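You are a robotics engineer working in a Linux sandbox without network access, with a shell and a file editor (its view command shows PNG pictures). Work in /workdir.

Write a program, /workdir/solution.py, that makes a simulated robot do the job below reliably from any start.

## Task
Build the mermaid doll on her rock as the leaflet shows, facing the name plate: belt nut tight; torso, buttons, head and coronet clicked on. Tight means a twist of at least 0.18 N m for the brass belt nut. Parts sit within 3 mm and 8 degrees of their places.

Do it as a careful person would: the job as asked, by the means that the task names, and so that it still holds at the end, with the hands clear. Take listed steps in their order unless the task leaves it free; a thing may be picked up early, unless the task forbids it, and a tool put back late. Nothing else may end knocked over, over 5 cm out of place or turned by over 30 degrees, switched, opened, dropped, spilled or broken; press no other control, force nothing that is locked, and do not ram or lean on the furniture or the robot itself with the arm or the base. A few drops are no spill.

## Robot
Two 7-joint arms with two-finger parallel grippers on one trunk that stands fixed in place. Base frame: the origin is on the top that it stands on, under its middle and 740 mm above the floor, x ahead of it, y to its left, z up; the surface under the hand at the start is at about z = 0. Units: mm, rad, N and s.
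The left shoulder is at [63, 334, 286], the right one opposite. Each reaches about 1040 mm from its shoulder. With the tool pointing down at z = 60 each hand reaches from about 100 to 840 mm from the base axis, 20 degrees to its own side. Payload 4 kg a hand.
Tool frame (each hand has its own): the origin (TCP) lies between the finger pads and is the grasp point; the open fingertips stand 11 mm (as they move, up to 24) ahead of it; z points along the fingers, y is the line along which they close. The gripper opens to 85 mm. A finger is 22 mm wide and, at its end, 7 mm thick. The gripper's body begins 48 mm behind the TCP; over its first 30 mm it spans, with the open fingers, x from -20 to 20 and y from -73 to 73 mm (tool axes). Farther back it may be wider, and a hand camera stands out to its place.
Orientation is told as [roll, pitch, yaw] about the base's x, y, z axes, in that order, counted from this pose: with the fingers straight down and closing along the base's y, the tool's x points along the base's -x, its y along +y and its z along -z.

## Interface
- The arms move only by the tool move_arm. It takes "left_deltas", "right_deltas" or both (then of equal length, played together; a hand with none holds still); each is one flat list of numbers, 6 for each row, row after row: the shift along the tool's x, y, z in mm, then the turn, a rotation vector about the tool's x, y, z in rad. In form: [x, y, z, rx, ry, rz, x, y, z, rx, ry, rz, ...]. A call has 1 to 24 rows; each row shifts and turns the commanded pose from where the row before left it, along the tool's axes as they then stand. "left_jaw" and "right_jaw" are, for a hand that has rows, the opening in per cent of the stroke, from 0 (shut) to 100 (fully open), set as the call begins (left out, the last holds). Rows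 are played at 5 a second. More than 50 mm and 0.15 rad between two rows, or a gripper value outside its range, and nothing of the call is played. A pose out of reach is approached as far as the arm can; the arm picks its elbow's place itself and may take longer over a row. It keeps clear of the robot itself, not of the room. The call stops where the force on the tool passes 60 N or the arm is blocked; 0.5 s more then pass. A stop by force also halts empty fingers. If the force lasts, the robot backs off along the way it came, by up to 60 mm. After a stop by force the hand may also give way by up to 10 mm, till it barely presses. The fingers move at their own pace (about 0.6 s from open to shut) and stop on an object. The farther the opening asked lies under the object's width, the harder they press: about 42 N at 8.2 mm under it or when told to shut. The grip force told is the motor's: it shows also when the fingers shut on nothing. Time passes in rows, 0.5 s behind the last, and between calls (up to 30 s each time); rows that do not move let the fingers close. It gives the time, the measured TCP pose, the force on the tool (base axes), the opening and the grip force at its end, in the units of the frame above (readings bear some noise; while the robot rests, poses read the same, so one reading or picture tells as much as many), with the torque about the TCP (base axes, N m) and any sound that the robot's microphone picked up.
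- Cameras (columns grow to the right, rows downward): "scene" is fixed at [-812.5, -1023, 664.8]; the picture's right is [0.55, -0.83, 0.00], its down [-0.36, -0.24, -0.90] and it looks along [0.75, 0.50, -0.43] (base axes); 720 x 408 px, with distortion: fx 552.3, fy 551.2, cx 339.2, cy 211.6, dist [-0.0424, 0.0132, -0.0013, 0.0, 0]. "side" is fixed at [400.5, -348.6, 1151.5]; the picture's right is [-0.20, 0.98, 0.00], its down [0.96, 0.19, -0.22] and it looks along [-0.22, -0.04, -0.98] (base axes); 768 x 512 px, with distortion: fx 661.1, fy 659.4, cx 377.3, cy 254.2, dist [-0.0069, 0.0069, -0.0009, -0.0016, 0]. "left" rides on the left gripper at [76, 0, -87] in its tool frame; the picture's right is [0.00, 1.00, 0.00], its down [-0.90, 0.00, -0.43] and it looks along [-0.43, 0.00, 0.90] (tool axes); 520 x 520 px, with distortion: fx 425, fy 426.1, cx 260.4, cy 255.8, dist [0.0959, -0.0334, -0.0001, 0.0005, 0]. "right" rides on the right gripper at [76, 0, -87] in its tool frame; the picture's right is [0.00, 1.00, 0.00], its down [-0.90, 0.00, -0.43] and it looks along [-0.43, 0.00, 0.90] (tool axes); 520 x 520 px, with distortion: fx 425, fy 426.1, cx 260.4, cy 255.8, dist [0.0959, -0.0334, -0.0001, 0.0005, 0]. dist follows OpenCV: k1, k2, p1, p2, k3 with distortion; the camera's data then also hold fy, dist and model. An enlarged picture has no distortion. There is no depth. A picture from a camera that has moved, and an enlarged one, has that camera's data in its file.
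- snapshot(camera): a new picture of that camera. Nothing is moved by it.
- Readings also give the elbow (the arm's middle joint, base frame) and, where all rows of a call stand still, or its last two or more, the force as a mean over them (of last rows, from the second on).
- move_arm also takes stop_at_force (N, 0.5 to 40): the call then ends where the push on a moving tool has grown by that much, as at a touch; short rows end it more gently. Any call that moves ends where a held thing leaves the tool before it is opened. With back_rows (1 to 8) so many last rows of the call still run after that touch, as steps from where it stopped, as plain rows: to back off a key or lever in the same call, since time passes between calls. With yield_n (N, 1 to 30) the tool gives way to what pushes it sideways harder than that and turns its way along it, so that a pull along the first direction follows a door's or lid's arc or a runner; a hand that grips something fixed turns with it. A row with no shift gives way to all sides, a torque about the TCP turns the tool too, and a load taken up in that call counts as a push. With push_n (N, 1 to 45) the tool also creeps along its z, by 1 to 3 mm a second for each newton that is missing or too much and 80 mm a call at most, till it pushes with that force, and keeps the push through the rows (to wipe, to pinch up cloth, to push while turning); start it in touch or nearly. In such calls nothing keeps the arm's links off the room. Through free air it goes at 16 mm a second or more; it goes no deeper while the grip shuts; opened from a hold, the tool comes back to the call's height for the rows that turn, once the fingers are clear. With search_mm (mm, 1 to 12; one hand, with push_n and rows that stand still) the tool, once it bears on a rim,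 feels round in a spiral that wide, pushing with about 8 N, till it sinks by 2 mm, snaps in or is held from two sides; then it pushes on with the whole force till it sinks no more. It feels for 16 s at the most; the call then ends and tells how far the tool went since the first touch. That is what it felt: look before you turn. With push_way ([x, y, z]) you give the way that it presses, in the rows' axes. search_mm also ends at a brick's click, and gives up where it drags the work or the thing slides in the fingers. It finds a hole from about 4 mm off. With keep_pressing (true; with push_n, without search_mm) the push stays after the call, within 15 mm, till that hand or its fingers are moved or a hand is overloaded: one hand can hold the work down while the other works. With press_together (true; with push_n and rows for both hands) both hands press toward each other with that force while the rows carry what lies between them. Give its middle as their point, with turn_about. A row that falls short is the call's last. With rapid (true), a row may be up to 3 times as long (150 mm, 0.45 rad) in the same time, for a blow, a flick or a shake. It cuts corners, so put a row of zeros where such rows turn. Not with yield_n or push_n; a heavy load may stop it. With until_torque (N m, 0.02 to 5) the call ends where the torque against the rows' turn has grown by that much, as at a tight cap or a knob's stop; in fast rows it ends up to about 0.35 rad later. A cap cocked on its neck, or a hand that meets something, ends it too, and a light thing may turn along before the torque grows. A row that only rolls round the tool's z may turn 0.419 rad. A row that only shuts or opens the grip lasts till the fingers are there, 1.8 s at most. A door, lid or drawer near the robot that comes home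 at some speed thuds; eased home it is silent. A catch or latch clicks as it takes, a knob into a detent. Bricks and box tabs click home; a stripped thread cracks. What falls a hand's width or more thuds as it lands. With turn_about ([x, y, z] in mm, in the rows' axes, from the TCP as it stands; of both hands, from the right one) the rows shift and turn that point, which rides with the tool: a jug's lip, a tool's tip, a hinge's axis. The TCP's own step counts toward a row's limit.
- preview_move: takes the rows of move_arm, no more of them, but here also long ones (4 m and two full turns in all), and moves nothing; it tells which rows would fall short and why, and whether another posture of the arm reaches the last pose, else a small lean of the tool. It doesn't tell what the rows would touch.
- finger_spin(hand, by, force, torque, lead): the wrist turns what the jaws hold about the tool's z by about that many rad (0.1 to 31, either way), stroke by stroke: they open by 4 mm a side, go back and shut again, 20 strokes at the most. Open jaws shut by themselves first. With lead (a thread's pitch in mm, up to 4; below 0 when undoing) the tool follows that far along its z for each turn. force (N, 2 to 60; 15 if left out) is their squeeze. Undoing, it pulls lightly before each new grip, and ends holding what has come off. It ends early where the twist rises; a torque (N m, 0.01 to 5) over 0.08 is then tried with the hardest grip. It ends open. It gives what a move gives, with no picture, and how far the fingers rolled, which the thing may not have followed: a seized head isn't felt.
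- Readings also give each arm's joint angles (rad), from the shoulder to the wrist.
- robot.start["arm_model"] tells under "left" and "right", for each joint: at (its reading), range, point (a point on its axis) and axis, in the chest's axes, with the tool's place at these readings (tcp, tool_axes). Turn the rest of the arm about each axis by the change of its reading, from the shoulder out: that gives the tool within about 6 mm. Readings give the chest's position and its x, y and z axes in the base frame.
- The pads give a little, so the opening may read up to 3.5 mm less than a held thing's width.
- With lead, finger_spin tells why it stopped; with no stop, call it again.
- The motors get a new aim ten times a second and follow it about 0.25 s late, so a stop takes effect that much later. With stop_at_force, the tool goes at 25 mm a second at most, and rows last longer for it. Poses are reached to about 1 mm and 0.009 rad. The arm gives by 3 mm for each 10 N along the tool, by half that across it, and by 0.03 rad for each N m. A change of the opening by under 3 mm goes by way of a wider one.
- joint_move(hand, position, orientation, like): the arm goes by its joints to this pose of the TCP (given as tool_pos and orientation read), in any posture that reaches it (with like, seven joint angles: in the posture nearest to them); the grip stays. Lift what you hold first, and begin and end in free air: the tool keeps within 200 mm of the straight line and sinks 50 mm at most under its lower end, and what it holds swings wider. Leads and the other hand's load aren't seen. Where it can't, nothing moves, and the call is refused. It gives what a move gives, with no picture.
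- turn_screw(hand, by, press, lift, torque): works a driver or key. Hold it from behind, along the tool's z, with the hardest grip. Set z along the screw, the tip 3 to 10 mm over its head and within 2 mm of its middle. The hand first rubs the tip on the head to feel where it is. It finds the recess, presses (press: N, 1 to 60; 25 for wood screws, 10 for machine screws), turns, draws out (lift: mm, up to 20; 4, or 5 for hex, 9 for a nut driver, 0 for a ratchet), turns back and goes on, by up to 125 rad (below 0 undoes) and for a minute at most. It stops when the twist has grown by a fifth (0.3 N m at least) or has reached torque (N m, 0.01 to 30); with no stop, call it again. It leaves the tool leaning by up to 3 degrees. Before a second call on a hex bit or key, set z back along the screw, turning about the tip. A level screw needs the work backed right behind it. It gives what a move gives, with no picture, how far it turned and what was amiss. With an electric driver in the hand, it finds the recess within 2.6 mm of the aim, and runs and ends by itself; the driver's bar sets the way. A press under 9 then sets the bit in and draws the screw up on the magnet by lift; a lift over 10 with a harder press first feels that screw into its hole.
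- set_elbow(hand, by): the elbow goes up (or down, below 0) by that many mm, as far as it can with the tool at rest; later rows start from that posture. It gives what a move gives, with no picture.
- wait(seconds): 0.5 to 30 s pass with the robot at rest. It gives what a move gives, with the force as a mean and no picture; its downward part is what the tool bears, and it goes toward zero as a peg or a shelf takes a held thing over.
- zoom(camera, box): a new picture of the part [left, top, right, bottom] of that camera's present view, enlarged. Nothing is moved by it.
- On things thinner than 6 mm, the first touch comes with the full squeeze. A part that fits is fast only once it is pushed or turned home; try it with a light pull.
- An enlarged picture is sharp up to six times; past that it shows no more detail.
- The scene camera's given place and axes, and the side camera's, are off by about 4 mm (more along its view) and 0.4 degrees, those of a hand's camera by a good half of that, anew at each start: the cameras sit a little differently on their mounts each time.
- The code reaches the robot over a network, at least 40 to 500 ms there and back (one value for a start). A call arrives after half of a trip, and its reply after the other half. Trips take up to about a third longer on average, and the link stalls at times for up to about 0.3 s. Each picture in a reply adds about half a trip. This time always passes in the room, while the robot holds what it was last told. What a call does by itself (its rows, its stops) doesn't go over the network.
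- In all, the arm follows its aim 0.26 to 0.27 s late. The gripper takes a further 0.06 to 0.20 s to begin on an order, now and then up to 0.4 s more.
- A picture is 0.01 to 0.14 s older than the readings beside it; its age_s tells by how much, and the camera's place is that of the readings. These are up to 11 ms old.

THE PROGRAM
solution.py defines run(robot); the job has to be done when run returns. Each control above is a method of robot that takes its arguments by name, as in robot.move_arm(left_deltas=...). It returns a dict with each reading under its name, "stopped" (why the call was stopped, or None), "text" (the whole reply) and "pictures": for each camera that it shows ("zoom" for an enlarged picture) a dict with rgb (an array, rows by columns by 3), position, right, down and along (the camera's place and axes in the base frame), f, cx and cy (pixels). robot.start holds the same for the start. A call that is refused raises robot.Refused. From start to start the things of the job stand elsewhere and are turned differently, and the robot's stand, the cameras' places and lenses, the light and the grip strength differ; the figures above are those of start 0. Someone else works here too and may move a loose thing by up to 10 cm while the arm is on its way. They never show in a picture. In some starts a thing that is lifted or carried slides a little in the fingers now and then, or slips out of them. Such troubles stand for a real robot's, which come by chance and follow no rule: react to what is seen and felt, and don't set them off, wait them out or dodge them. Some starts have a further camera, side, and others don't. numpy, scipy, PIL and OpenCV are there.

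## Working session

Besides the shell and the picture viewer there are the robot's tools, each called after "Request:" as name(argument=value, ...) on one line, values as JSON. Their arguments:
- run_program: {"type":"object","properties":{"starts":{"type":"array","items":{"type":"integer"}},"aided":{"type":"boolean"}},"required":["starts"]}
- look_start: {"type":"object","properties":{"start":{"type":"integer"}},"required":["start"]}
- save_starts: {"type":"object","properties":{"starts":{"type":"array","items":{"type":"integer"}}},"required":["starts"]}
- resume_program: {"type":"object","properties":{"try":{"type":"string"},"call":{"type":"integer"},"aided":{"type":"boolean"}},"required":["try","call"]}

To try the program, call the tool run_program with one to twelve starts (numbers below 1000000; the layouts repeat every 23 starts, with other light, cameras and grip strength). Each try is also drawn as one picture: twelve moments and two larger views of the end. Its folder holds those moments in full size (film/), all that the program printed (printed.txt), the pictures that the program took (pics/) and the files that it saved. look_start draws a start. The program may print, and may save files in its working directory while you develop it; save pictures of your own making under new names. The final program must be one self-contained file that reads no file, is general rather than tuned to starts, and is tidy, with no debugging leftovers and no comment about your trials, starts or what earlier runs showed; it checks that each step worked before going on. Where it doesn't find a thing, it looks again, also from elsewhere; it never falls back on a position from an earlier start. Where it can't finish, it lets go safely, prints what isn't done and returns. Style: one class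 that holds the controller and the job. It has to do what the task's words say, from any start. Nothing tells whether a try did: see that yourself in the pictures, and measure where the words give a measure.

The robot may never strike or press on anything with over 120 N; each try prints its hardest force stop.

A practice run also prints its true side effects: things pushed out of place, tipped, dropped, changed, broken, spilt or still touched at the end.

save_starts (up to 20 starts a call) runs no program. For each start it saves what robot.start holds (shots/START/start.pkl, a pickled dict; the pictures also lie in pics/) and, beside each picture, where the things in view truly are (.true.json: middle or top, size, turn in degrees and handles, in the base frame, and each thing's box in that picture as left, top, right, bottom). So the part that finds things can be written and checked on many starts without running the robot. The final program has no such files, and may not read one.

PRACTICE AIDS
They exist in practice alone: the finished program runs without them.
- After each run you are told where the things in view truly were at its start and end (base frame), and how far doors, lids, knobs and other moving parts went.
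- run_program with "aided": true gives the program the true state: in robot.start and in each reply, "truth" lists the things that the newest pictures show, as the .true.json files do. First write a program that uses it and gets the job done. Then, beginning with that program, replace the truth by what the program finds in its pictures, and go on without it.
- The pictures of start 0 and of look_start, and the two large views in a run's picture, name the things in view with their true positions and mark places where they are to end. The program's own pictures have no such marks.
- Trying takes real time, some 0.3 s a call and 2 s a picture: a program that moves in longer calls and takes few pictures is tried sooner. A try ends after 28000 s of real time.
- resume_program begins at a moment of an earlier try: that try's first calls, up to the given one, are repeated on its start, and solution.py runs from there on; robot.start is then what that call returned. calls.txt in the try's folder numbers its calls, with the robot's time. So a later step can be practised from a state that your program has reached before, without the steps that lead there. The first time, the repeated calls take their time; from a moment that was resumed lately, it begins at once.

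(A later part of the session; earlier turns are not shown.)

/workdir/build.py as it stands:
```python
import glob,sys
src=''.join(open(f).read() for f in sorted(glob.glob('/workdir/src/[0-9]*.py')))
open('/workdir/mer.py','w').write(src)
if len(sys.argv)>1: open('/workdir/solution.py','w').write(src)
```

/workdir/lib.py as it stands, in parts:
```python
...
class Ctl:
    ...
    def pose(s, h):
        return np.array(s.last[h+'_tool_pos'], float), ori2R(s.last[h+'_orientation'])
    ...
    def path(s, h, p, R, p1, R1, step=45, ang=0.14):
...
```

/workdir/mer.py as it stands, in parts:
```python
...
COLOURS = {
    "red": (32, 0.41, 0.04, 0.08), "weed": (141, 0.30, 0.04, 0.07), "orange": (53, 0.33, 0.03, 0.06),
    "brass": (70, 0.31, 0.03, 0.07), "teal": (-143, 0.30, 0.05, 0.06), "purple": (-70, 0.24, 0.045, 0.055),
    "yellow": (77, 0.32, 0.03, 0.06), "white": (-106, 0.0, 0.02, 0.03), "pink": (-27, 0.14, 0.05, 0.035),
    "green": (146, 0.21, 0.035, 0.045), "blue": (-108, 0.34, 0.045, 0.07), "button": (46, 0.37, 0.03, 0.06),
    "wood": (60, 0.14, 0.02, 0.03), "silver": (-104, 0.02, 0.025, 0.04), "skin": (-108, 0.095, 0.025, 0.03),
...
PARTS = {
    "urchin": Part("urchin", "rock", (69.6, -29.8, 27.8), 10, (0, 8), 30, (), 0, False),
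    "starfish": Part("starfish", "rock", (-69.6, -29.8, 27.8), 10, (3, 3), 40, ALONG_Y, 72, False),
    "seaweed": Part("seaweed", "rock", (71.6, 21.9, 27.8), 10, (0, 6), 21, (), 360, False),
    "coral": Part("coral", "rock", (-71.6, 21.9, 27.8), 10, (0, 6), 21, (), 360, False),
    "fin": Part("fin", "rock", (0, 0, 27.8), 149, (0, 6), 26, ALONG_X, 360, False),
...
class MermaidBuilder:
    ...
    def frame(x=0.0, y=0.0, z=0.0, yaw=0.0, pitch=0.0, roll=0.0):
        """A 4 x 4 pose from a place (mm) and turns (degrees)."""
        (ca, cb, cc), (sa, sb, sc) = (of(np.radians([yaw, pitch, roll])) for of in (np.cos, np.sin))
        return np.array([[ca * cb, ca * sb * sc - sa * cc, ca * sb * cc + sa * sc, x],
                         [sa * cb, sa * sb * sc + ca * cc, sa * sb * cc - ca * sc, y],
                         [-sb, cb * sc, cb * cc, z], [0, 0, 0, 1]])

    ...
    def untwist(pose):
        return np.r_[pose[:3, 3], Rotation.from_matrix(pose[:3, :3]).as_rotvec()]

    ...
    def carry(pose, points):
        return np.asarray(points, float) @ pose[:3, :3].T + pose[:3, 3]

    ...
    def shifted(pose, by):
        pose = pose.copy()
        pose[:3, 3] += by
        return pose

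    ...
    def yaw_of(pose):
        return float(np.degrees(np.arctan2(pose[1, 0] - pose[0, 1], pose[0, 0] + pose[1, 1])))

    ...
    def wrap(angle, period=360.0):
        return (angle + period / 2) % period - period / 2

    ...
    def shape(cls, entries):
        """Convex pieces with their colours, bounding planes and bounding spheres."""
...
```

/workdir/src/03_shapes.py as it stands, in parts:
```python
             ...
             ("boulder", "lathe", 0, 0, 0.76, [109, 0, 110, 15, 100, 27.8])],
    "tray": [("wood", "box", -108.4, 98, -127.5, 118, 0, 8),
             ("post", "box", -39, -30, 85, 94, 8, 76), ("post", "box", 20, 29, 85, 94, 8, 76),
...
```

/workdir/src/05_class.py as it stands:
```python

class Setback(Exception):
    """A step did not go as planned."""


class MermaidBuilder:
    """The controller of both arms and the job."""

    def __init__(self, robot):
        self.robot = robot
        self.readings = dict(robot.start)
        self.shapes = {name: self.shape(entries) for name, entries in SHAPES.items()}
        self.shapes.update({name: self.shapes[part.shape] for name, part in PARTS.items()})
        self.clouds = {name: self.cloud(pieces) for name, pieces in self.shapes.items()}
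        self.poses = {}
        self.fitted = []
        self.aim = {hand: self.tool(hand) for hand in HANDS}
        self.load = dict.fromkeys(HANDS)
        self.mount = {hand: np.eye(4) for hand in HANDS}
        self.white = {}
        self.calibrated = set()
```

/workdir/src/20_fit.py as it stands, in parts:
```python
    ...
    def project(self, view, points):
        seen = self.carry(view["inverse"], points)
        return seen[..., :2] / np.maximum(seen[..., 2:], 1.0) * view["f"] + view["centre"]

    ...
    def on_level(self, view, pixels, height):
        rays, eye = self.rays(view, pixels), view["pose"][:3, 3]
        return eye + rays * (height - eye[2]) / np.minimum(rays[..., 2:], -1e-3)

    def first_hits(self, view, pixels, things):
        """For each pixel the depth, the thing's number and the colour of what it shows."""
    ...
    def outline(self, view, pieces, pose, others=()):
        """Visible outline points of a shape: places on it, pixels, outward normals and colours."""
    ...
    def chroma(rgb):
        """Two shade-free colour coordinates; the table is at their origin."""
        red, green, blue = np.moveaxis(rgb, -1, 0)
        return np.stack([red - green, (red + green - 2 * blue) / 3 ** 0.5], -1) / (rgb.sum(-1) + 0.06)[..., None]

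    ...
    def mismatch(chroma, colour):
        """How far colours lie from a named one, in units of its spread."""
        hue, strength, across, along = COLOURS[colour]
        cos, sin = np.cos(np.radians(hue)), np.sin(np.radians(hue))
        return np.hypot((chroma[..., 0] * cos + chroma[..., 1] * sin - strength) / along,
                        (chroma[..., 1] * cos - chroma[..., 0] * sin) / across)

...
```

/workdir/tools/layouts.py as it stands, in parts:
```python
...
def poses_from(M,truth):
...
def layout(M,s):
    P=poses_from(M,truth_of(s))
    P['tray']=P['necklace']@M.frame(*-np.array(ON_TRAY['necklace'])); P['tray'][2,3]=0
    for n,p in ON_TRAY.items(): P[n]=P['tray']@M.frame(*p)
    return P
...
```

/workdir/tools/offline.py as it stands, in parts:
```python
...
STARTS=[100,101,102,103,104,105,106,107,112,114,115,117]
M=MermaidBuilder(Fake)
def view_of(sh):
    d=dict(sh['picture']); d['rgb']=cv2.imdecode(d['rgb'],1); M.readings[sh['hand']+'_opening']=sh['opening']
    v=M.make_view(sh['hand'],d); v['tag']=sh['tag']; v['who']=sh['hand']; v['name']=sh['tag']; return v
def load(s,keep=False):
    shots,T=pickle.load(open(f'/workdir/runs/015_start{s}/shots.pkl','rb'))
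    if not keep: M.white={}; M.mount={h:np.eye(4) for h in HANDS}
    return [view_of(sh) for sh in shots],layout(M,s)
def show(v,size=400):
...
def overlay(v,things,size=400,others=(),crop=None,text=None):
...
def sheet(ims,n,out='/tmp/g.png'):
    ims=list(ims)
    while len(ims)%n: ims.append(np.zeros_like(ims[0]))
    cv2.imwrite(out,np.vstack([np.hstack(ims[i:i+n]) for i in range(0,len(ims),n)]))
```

View /tmp/g.png

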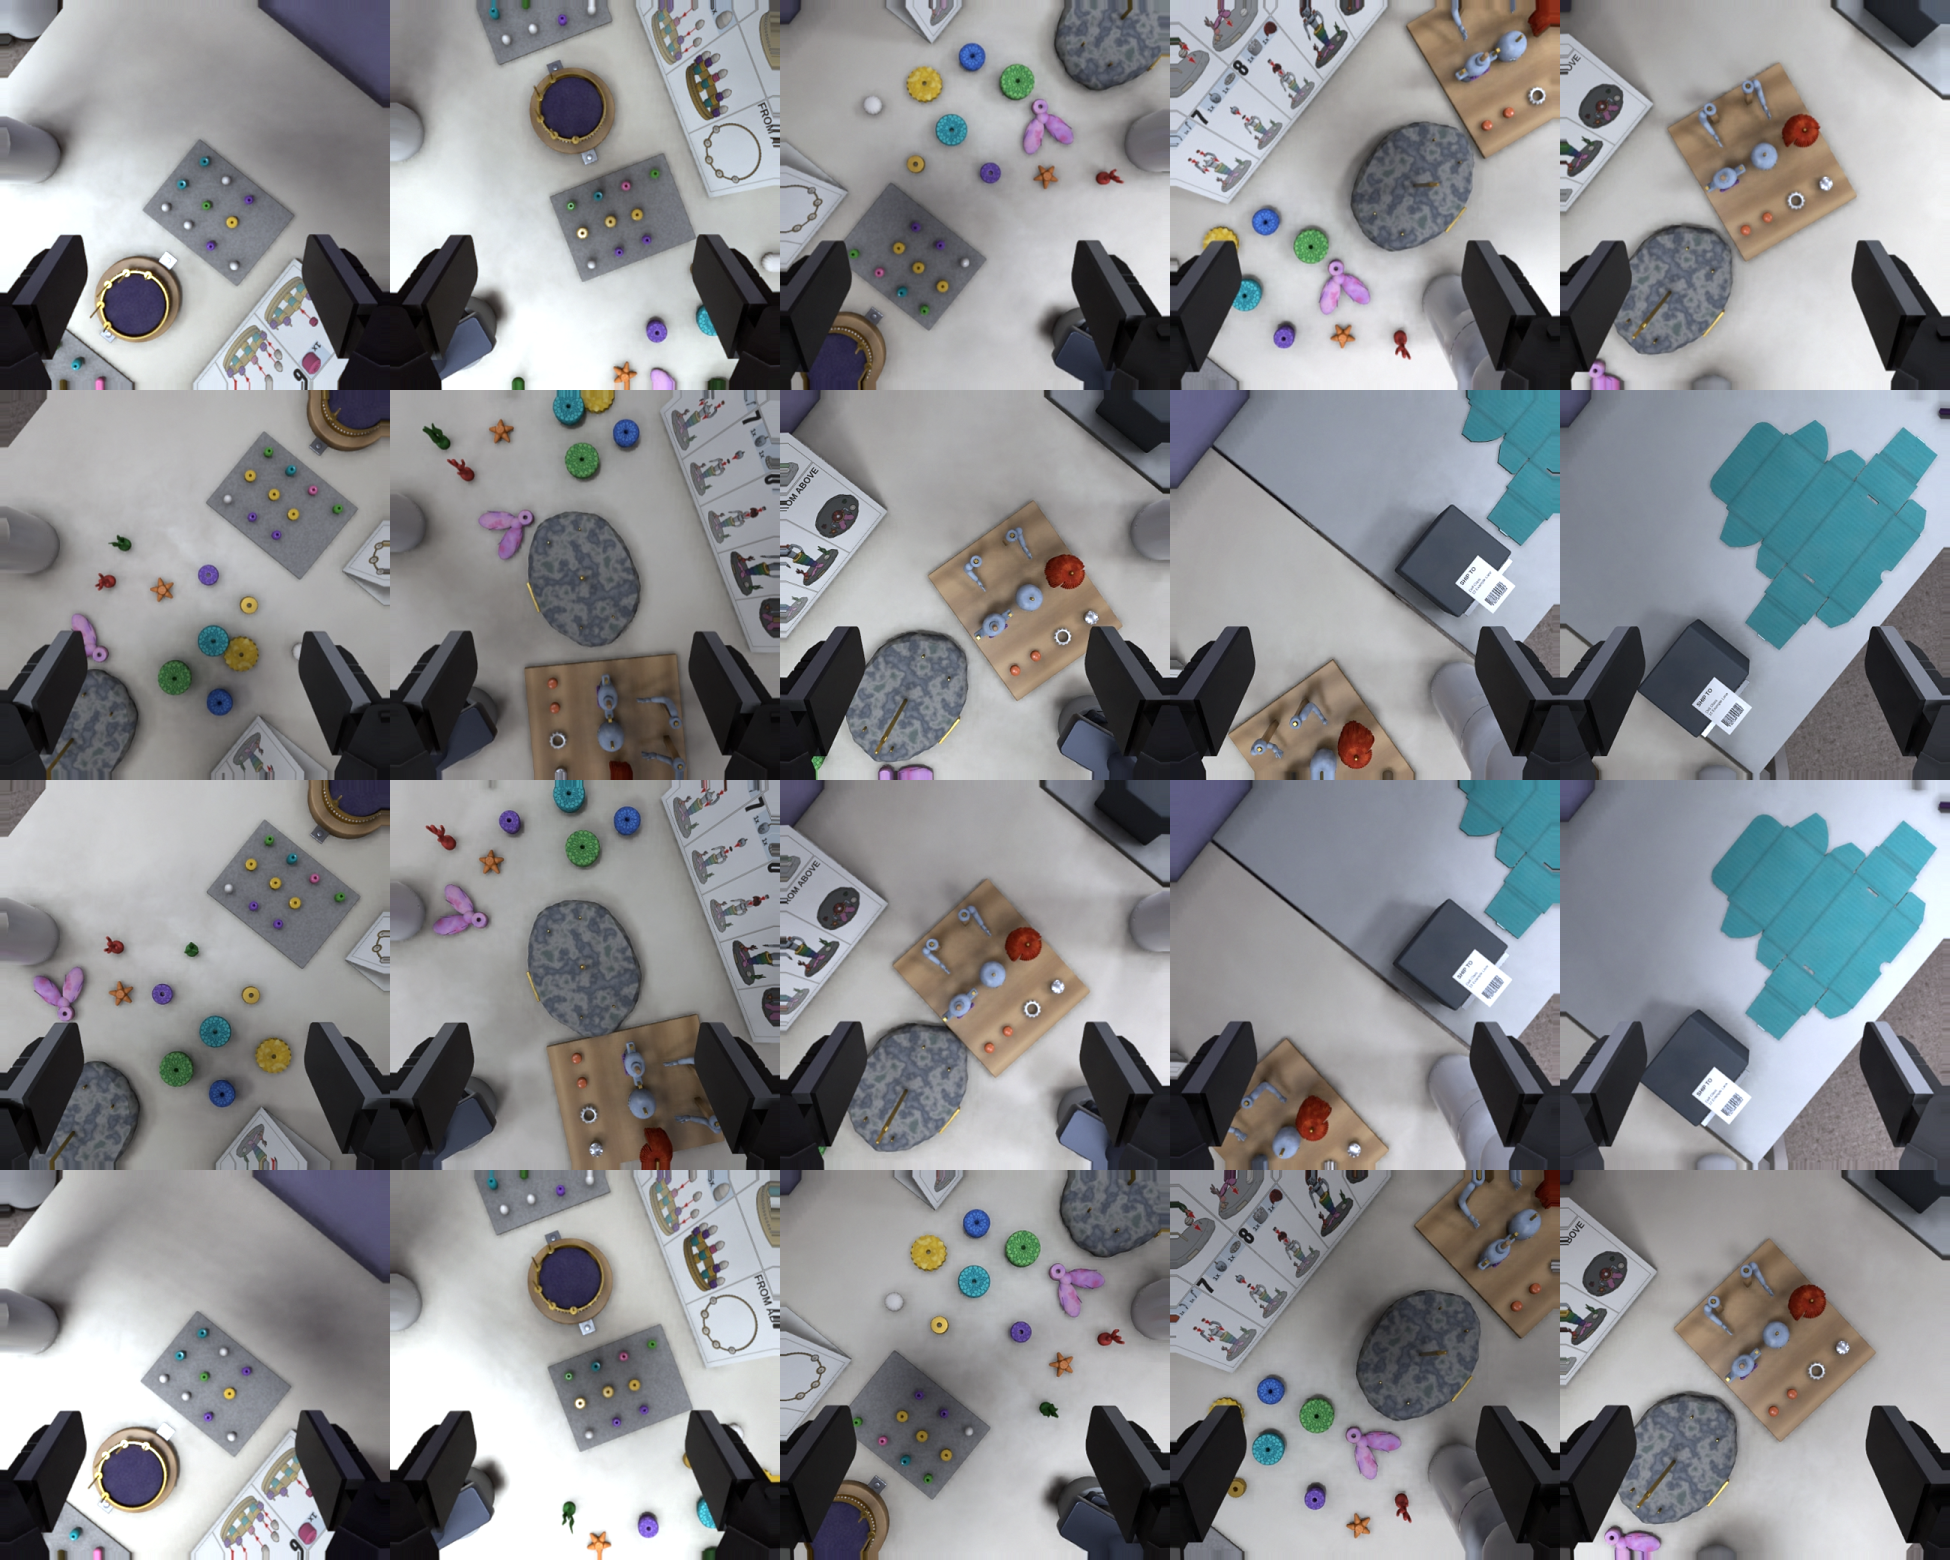

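```bash
cd /workdir; python3 - <<'E'
s=open('/workdir/src/20_fit.py').read()
s+='''
    def matches(self, view, pieces, guesses, span, count=1, others=()):
        """Slide a shape's outline, drawn at each guess, up to span mm over a picture: the best poses and scores."""
        colour = next(piece["colour"] for piece in pieces if piece["colour"] in COLOURS)
        corners = np.vstack([piece["points"] for piece in pieces])
        middle = (corners.min(0) + corners.max(0)) / 2
        scale = view["f"] / max(self.carry(view["inverse"] @ guesses[0], middle)[2], 30)
        shrink = min(1.0, 44 / (scale * np.ptp(corners, axis=0).max()))
        small = cv2.GaussianBlur(cv2.resize(view["rgb"], None, fx=shrink, fy=shrink, interpolation=cv2.INTER_AREA),
                                 (0, 0), 0.8)
        down, right = np.gradient(np.log(small + 0.12), axis=(0, 1))
        total = (right ** 2 + down ** 2).sum(-1) + 0.04 ** 2
        maps = [(right ** 2 - down ** 2).sum(-1) / total, 2 * (right * down).sum(-1) / total,
                1 / (1 + (self.mismatch(self.chroma(small), colour) / 2.5) ** 4)]
        found = []
        for guess in guesses:
            line = self.outline(view, pieces, guess, others)
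            own = line["colours"] == colour
            if own.sum() < 8:
                continue
            anchor = self.carry(guess, line["points"][own].mean(0))
            centre = (self.project(view, anchor) + 0.5) * shrink - 0.5
            rim, (nx, ny) = (line["pixels"][own] + 0.5) * shrink - 0.5 - centre, line["normals"][own].T
            half = int(np.abs(rim).max()) + 4
            sums = []
            for picture, weight, inset in zip(maps, (nx ** 2 - ny ** 2, 2 * nx * ny, 1.0), (0, 0, 1.5)):
                kernel = np.zeros((2 * half + 1, 2 * half + 1), np.float32)
                u, v = np.round(rim - inset * np.c_[nx, ny] + half).astype(int).T
                np.add.at(kernel, (v, u), weight / len(rim))
                sums.append(cv2.filter2D(picture.astype(np.float32), -1, kernel, borderType=cv2.BORDER_CONSTANT))
            score = (sums[0] + sums[1]) * sums[2]
            v, u = np.nonzero((score == cv2.dilate(score, np.ones((7, 7)))) & (score > 0.08))
            near = np.flatnonzero(np.hypot(u - centre[0], v - centre[1]) < span * scale * shrink + 1)
            for k in near[np.argsort(-score[v[near], u[near]])[:count]]:
                place = self.on_level(view, (np.array([u[k], v[k]]) + 0.5) / shrink - 0.5, anchor[2])
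                found.append(Match(self.shifted(guess, place - anchor), float(score[v[k], u[k]]), None))
        best = []
        for match in sorted(found, key=lambda match: -match.score):
            moved = [np.linalg.norm(self.carry(match.pose - other.pose, corners[::7]), axis=1).mean() for other in best]
            if len(best) < count and min(moved, default=np.inf) > 4 / (scale * shrink):
                best.append(match)
        return best
'''
open('/workdir/src/20_fit.py','w').write(s)
s=open('/workdir/src/03_shapes.py').read()
s=s.replace('''    "tray": [''','''    "boulder": [("stone", "lathe", 0, 0, 0.76, [107, 0, 108, 15, 100, 27.8])],
    "tray": [''')
open('/workdir/src/03_shapes.py','w').write(s)
E
python3 build.py; cat > /tmp/t1.py <<'E'
import sys; sys.path.insert(0,'/workdir/tools')
from offline import *
names=['boulder','tray']+list(PARTS)[:11]
res={n:[] for n in names}; tm={n:0 for n in names}
for s in STARTS:
    V,P=load(s); P['boulder']=P['rock']
    for v in V[:5]:
        c=M.on_level(v,v['centre']-[0,30],0)
        for n in names:
            px=M.project(v,M.carry(P[n],M.clouds[n]))
            vis=((px>2)&(px<518)).all(1)&(M.first_hits(v,px,v['hand'])[1]<0)
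            if vis.mean()<0.9: continue
            per={'boulder':180,'tray':360}.get(n) or PARTS[n].period
            t=time.time(); m=M.matches(v,M.shapes[n],[M.frame(*c,y) for y in (np.arange(0,per,10) if per else [0])],1e4,6); tm[n]+=time.time()-t
            e=[np.linalg.norm(x.pose[:2,3]-P[n][:2,3]) for x in m]
            ok=[i for i,x in enumerate(e) if x<15 and (n not in('fin','tray','boulder') or abs(M.wrap(M.yaw_of(m[i].pose)-M.yaw_of(P[n]),per))<12)]
            wrong=max([x.score for x,d in zip(m,e) if d>40],default=0)
            res[n].append((ok[0],m[ok[0]].score,e[ok[0]],wrong) if ok else (9,0,0,wrong))
for n in names:
    r=np.array(res[n]); g=r[r[:,0]<9]
    print(n[:8],len(r),'ranks',np.bincount(r[:,0].astype(int)),'score min/med %.2f %.2f err med/max %.1f %.1f wrong med/max %.2f %.2f  t %.2f'%(g[:,1].min(),np.median(g[:,1]),np.median(g[:,2]),g[:,2].max(),np.median(r[:,3]),r[:,3].max(),tm[n]/len(r)))
E
python3 /tmp/t1.py
```

```text
Traceback (most recent call last):
  File "/tmp/t1.py", line 14, in <module>
    t=time.time(); m=M.matches(v,M.shapes[n],[M.frame(*c,y) for y in (np.arange(0,per,10) if per else [0])],1e4,6); tm[n]+=time.time()-t
                     ~~~~~~~~~^^^^^^^^^^^^^^^^^^^^^^^^^^^^^^^^^^^^^^^^^^^^^^^^^^^^^^^^^^^^^^^^^^^^^^^^^^^^^^^^^^^^
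  File "/workdir/mer.py", line 452, in matches
    found.append(Match(self.shifted(guess, place - anchor), float(score[v[k], u[k]]), None))
                 ^^^^^
NameError: name 'Match' is not defined
```

```bash
cd /workdir; sed -i '1s/^/Match = namedtuple("Match", "pose score mount")\n/' src/05_class.py; head -5 src/05_class.py; python3 build.py; python3 /tmp/t1.py
```

```text
Match = namedtuple("Match", "pose score mount")

class Setback(Exception):
    """A step did not go as planned."""
Traceback (most recent call last):
  File "/tmp/t1.py", line 10, in <module>
    px=M.project(v,M.carry(P[n],M.clouds[n]))
                           ~^^^
KeyError: 'seaweed'
```

```bash
cd /workdir; sed -i '1s/$/\n/' src/05_class.py; python3 build.py; python3 - <<'E'
s=open('/workdir/tools/offline.py').read()
s=s.replace("return [view_of(sh) for sh in shots],layout(M,s)","P=layout(M,s); P.update({k:v for k,v in poses_from(M,T).items() if k not in P}); return [view_of(sh) for sh in shots],P")
open('/workdir/tools/offline.py','w').write(s)
E
sed -i 's/        for n in names:\n            px/XX/' /tmp/t1.py; sed -i 's/^            px=M.project/            if n not in P: continue\n            px=M.project/' /tmp/t1.py; python3 /tmp/t1.py
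```

```text
boulder 19 ranks [17  2] score min/med 0.64 0.72 err med/max 6.0 12.7 wrong med/max 0.00 0.45  t 0.26
tray 14 ranks [7 7] score min/med 0.38 0.59 err med/max 5.7 14.0 wrong med/max 0.21 0.25  t 0.48
urchin 7 ranks [7] score min/med 0.67 0.70 err med/max 4.0 7.6 wrong med/max 0.52 0.57  t 0.14
starfish 29 ranks [29] score min/med 0.25 0.53 err med/max 3.4 7.6 wrong med/max 0.00 0.08  t 0.70
seaweed 16 ranks [16] score min/med 0.40 0.49 err med/max 3.6 11.8 wrong med/max 0.38 0.44  t 1.83
coral 24 ranks [22  2] score min/med 0.20 0.33 err med/max 8.4 13.9 wrong med/max 0.00 0.20  t 1.97
fin 19 ranks [19] score min/med 0.46 0.62 err med/max 3.9 7.6 wrong med/max 0.21 0.22  t 2.24
purple t 25 ranks [25] score min/med 0.56 0.86 err med/max 2.8 7.8 wrong med/max 0.27 0.37  t 0.14
blue tai 24 ranks [24] score min/med 0.89 0.92 err med/max 3.4 8.5 wrong med/max 0.10 0.14  t 0.14
teal tai 26 ranks [26] score min/med 0.43 0.87 err med/max 2.7 8.2 wrong med/max 0.08 0.10  t 0.16
green ta 24 ranks [24] score min/med 0.70 0.77 err med/max 3.2 7.6 wrong med/max 0.00 0.00  t 0.17
frill 12 ranks [12] score min/med 0.59 0.64 err med/max 3.5 8.9 wrong med/max 0.08 0.10  t 0.15
nut 12 ranks [12] score min/med 0.78 0.83 err med/max 3.4 8.4 wrong med/max 0.34 0.39  t 0.14
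```

```bash
cd /workdir; cat > /tmp/t2.py <<'E'
import sys; sys.path.insert(0,'/workdir/tools')
from offline import *
np.set_printoptions(precision=2)
def remount(views,m): return [dict(v,pose=v['pose']@m,inverse=np.linalg.inv(v['pose']@m)) for v in views]
ims=[]; out={}
for s in STARTS:
    V,P=load(s)
    best=max((m for v in V[:5] for m in M.matches(v,M.shapes['boulder'],[M.frame(*M.on_level(v,v['centre']-[0,30],0),y) for y in range(0,180,10)],1e4)),key=lambda m:m.score)
    for h in HANDS:
        C=[v for v in V[5:] if v['who']==h]
        if not C: continue
        t=time.time()
        a=M.fit(C,M.shapes['boulder'],best.pose,(10,10,0,0,0,8),16,camera=(4,4,2,.1,.1,.1)); C=remount(C,a.mount)
        r=[M.fit(C,M.shapes['rock'],a.pose@M.frame(yaw=y),(4,4,0,0,0,4),7,camera=(3,3,3,.2,.2,.2)) for y in (0,180)]
        b=max(r,key=lambda m:m.score); C=remount(C,b.mount)
        c=M.fit(C,M.shapes['rock'],b.pose,(2,2,0,0,0,2),2,camera=(2,2,2,.25,.25,.25)); C=remount(C,c.mount)
        mount=a.mount@b.mount@c.mount; out[s,h]=(mount,c.pose)
        each=np.array([M.untwist(np.linalg.inv(c.pose)@M.fit([v],M.shapes['rock'],c.pose,(2,2,0,0,0,2),2).pose)[[0,1,5]]*[1,1,57] for v in C])
        print(s,h[0],'boulder %.2f'%a.score,M.untwist(np.linalg.inv(c.pose)@a.pose)[:2],'%.1f'%M.wrap(M.yaw_of(a.pose)-M.yaw_of(c.pose),180),'scores %.2f %.2f %.2f'%(r[0].score,r[1].score,c.score),c.pose[:2,3],'%.2f'%M.yaw_of(c.pose),'mount',M.untwist(mount)*[1,1,1,1e3,1e3,1e3],'scatter',each.std(0),'%.1fs'%(time.time()-t))
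        if s in(100,103): ims+=[overlay(v,[(M.shapes['rock'],c.pose),(M.shapes['boulder'],c.pose)],480) for v in C]
pickle.dump(out,open('tools/mounts.pkl','wb'))
sheet(ims[:8],4)
E
python3 /tmp/t2.py
```

```text
100 r boulder 0.17 [ 0.53 -0.83] -0.1 scores 0.50 0.68 0.69 [ 207.92 -464.75] -98.90 mount [ 4.54 -0.02  2.23 -2.75  7.61 -3.2 ] scatter [0.01 0.18 0.03] 1.2s
101 l boulder 0.17 [ 0.45 -0.5 ] 0.0 scores 0.43 0.66 0.66 [278.72 101.45] -99.09 mount [ 2.    0.16  2.13 -0.85  4.84 -1.38] scatter [0.1  0.13 0.05] 1.5s
101 r boulder 0.19 [-0.12 -0.2 ] 0.7 scores 0.53 0.68 0.68 [279.15 101.73] -98.99 mount [ 1.04  1.66  0.54 -0.93 -3.05  1.35] scatter [0.06 0.14 0.05] 1.4s
102 l boulder 0.19 [ 0.92 -0.31] 0.6 scores 0.55 0.72 0.72 [278.21 101.58] -99.08 mount [ 1.67 -2.83 -0.67  0.16  2.25  3.54] scatter [0.21 0.03 0.01] 1.4s
102 r boulder 0.19 [ 0.29 -0.52] 0.6 scores 0.54 0.72 0.72 [279.25 101.41] -98.84 mount [-0.19  2.46  0.83 -0.63  5.12  1.36] scatter [0.12 0.15 0.02] 1.6s
103 l boulder 0.19 [ 1.03 -0.41] 0.1 scores 0.55 0.72 0.72 [278.76 100.4 ] -99.09 mount [ 1.08 -1.05 -3.13 -5.09 -1.23 -0.97] scatter [0.05 0.03 0.03] 1.6s
103 r boulder 0.20 [ 0.16 -0.29] 0.4 scores 0.53 0.71 0.71 [278.59 101.21] -98.93 mount [ 0.29  1.86  2.7  -1.38 -0.41 -1.29] scatter [0.06 0.04 0.01] 1.8s
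104 l boulder 0.17 [ 0.73 -0.65] 1.0 scores 0.52 0.69 0.69 [279.26 101.44] -99.11 mount [ 0.45 -1.77  4.31  5.19 -2.38  1.93] scatter [0.14 0.04 0.03] 1.5s
104 r boulder 0.19 [-0.03 -0.65] 0.7 scores 0.52 0.68 0.68 [278.61 101.07] -98.84 mount [ 0.33 -0.19  4.54  0.45  0.72  0.48] scatter [0.16 0.1  0.03] 1.4s
105 l boulder 0.17 [ 0.69 -0.39] 0.3 scores 0.55 0.73 0.73 [278.36 101.2 ] -98.97 mount [ 0.09  1.08 -2.49 -0.14  1.88  0.3 ] scatter [0.04 0.07 0.01] 1.6s
105 r boulder 0.20 [ 0.19 -0.5 ] 0.6 scores 0.58 0.75 0.75 [278.89 101.75] -98.97 mount [ 0.93 -0.08  3.72  3.51  1.82  1.63] scatter [0.04 0.07 0.02] 1.6s
106 l boulder 0.15 [ 0.38 -0.99] -0.0 scores 0.42 0.65 0.64 [278.7  100.79] -99.16 mount [ 0.25  2.44  4.28  4.69 -0.95 -1.01] scatter [0.05 0.08 0.03] 1.6s
106 r boulder 0.18 [-0.   -0.44] 0.5 scores 0.53 0.68 0.69 [278.97 101.6 ] -99.07 mount [-0.45 -0.82  3.68  7.3   1.31 -0.01] scatter [0.09 0.09 0.03] 1.6s
107 l boulder 0.22 [ 1.25 -0.35] 0.5 scores 0.56 0.73 0.73 [278.86 101.69] -99.02 mount [0.56 0.05 2.26 0.21 0.08 1.23] scatter [0.03 0.06 0.  ] 1.3s
107 r boulder 0.20 [ 0.51 -0.18] 0.3 scores 0.55 0.72 0.73 [279.53 101.04] -99.07 mount [ 0.82 -1.13 -1.85 -3.09  0.27 -1.34] scatter [0.18 0.16 0.02] 1.4s
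112 r boulder 0.08 [-6.71 -8.35] -7.6 scores 0.22 0.15 0.49 [ 207.92 -464.8 ] 75.14 mount [ 0.28 -0.36 -0.48 -2.34 -3.34 -2.76] scatter [0.23 0.41 0.3 ] 1.4s
114 r boulder 0.20 [ 0.64 -0.37] 0.6 scores 0.50 0.67 0.68 [ 208.87 -464.62] -99.11 mount [-1.71  0.63  4.68  2.13  1.12  0.68] scatter [0.11 0.13 0.02] 1.4s
115 r boulder 0.15 [-7.8  4.9] -0.7 scores 0.40 0.33 0.41 [ 208.55 -465.11] 92.21 mount [ 1.87  2.96  6.23 -1.85 -2.11 -1.78] scatter [0.06 0.06 0.25] 1.5s
117 r boulder 0.17 [ 0.72 -0.64] 0.6 scores 0.50 0.66 0.67 [ 207.84 -465.27] -98.61 mount [-0.69 -1.82  5.36 -0.69  0.   -6.26] scatter [0.05 0.22 0.02] 1.6s
```

View /tmp/g.png

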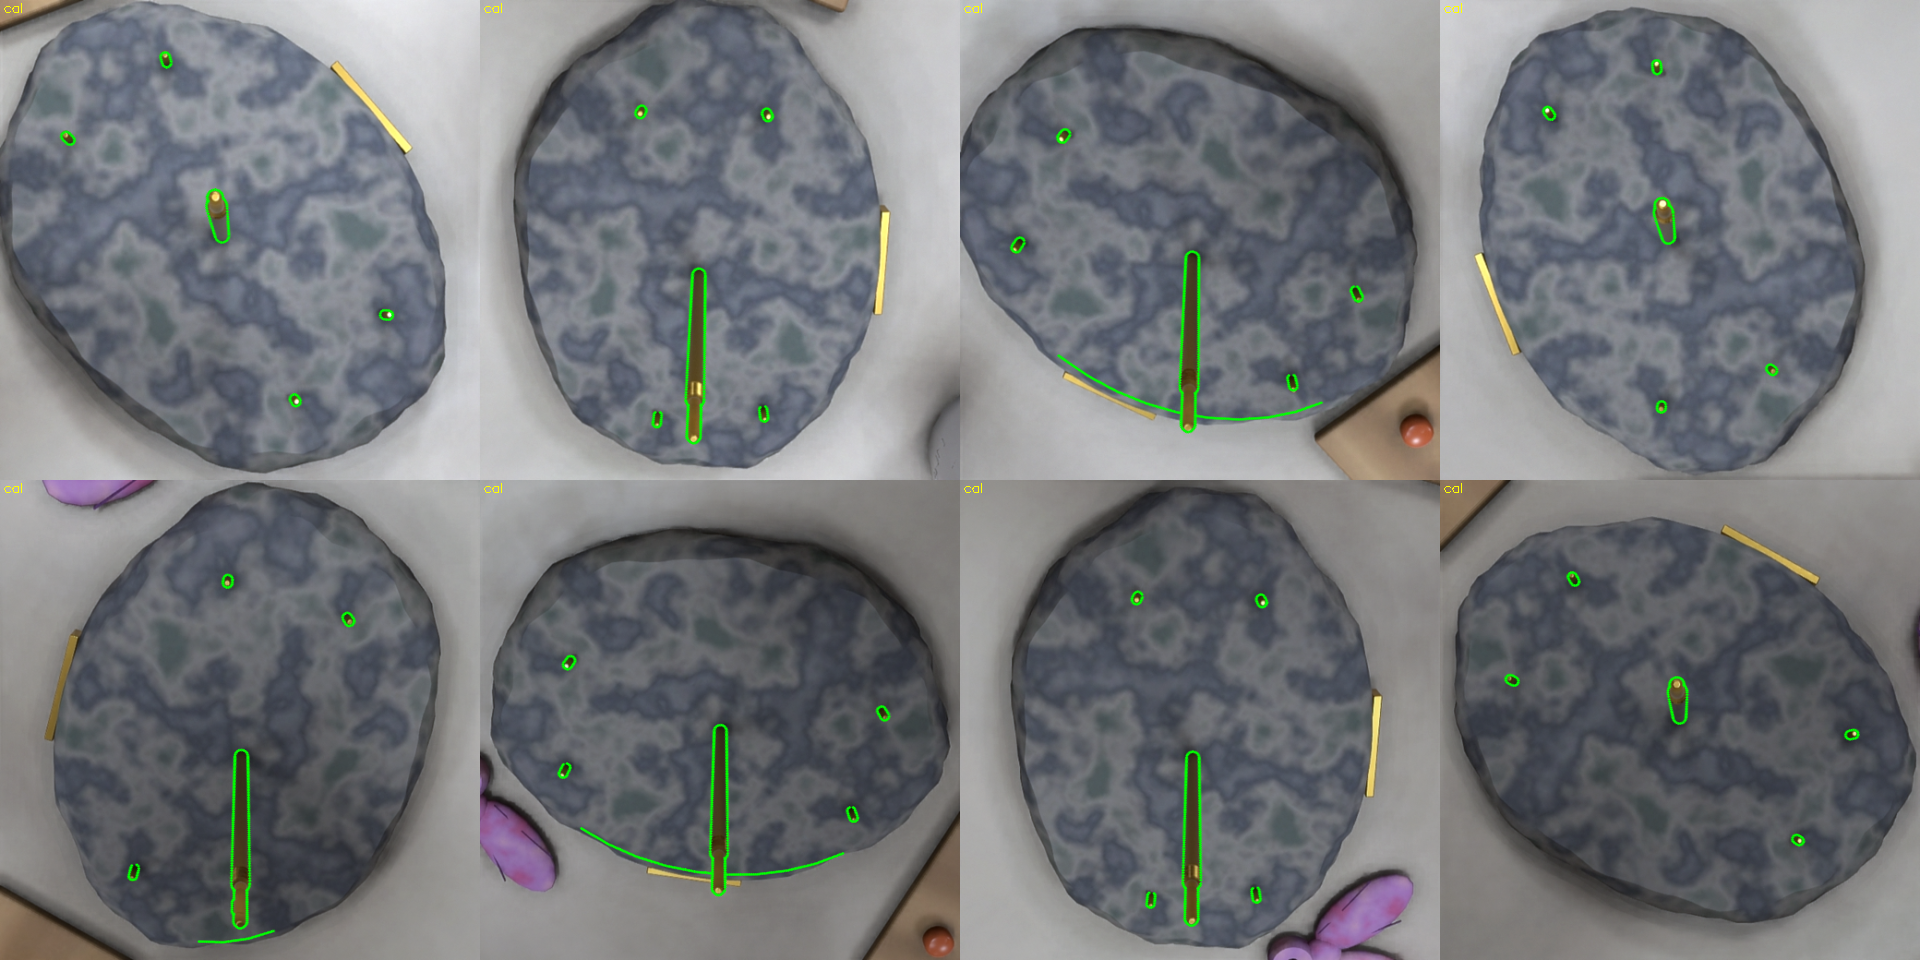

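```bash
cd /workdir; cat > /tmp/t3.py <<'E'
import sys; sys.path.insert(0,'/workdir/tools')
from offline import *
np.set_printoptions(precision=2)
sh,T=pickle.load(open('runs/015_start101/shots.pkl','rb'))
for t in T: print(t['name'],t.get('size'),t['centre'][2],end=' | ')
print()
def remount(views,m): return [dict(v,pose=v['pose']@m,inverse=np.linalg.inv(v['pose']@m)) for v in views]
out=pickle.load(open('tools/mounts.pkl','rb'))
def rock(k=1.0,top=176,z0=27.8,sh=152.2,pt=37.9):
    return M.shape([("brass", "lathe", 0, 0, 1, [2.9, z0, 2.9, sh-1, 2, sh+1]),("brass", "lathe", 0, 0, 1, [2, sh+.8, 2, top-1.7, 1.3, top]),
      ("brass", "mirror", "lathe", 69.6*k, -29.8*k, 1, [1.9, z0, 1.9, pt-1.2, 1.3, pt]),("brass", "mirror", "lathe", 71.6*k, 21.9*k, 1, [1.9, z0, 1.9, pt-1.2, 1.3, pt])])
D=[]
for s in STARTS:
    if s in(112,115): continue
    V,P=load(s)
    for h in HANDS:
        if (s,h) in out: D.append((remount([v for v in V[5:] if v['who']==h],out[s,h][0]),)+out[s,h])
for kw in (dict(),dict(k=1.006),dict(k=1.006,z0=28,pt=38),dict(k=1.006,z0=28,pt=38,top=177),dict(k=1.006,z0=28,pt=38,sh=153),dict(k=1.01,z0=28,pt=38),dict(k=1.006,z0=28,pt=38,top=175)):
    R=rock(**kw); r=[]
    for C,m,p in D:
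        c=M.fit(C,R,p,(2,2,0,0,0,2),2,camera=(4,4,4,.4,.4,.4)); r.append(np.r_[c.score*100,M.untwist(m@c.mount)*[1,1,1,1e3,1e3,1e3]])
    print(kw,np.mean(r,0),np.std(r,0))
E
python3 /tmp/t3.py
```

```text
display rock [224.0, 172.0, 177.0] 88.0 | pink tail fin [82.0, 83.0, 12.0] 6.0 | purple tail section [33.0, 33.0, 24.0] 12.0 | blue tail section [42.0, 42.0, 24.0] 12.0 | teal tail section [50.0, 50.0, 24.0] 12.0 | green tail section [54.0, 54.0, 24.0] 12.0 | yellow hip frill [57.0, 57.0, 10.0] 5.0 | right doll arm [32.0, 52.0, 65.0] 53.0 | left doll arm [32.0, 52.0, 65.0] 53.0 | pearl necklace [27.0, 27.0, 7.0] 12.0 | red yarn wig [54.0, 50.0, 60.0] 47.0 | red coral [24.0, 23.0, 62.0] 31.0 | felt seaweed [23.0, 21.0, 70.0] 35.0 | orange starfish [39.0, 40.0, 14.0] 7.0 | white sea urchin [30.0, 30.0, 19.0] 10.0 | brass belt nut [28.0, 28.0, 12.0] 6.0 | 
{} [70.01  0.65  0.04  1.98  0.54  1.12 -0.22] [2.86 1.29 1.46 2.59 3.21 2.75 2.94]
{'k': 1.006} [70.12  0.68 -0.28  0.01 -0.86  1.05 -0.09] [2.83 1.29 1.53 2.61 3.22 2.69 2.75]
{'k': 1.006, 'z0': 28, 'pt': 38} [70.08  0.66 -0.37 -0.1  -1.21  1.12 -0.24] [2.87 1.29 1.53 2.62 3.21 2.68 2.54]
{'k': 1.006, 'z0': 28, 'pt': 38, 'top': 177} [69.82  0.64  0.33 -0.26  0.52  1.16 -0.26] [2.88 1.3  1.5  2.61 3.34 2.73 2.83]
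{'k': 1.006, 'z0': 28, 'pt': 38, 'sh': 153} [70.24  0.67 -0.27 -0.1  -0.96  1.05 -0.13] [2.92 1.28 1.47 2.62 3.17 2.69 3.  ]
{'k': 1.01, 'z0': 28, 'pt': 38} [69.78  0.68 -0.62 -1.41 -2.24  1.06 -0.14] [2.84 1.29 1.51 2.63 3.14 2.7  2.67]
{'k': 1.006, 'z0': 28, 'pt': 38, 'top': 175} [69.76  0.67 -1.05  0.02 -2.96  1.07 -0.19] [2.94 1.27 1.5  2.63 2.99 2.69 2.42]
```

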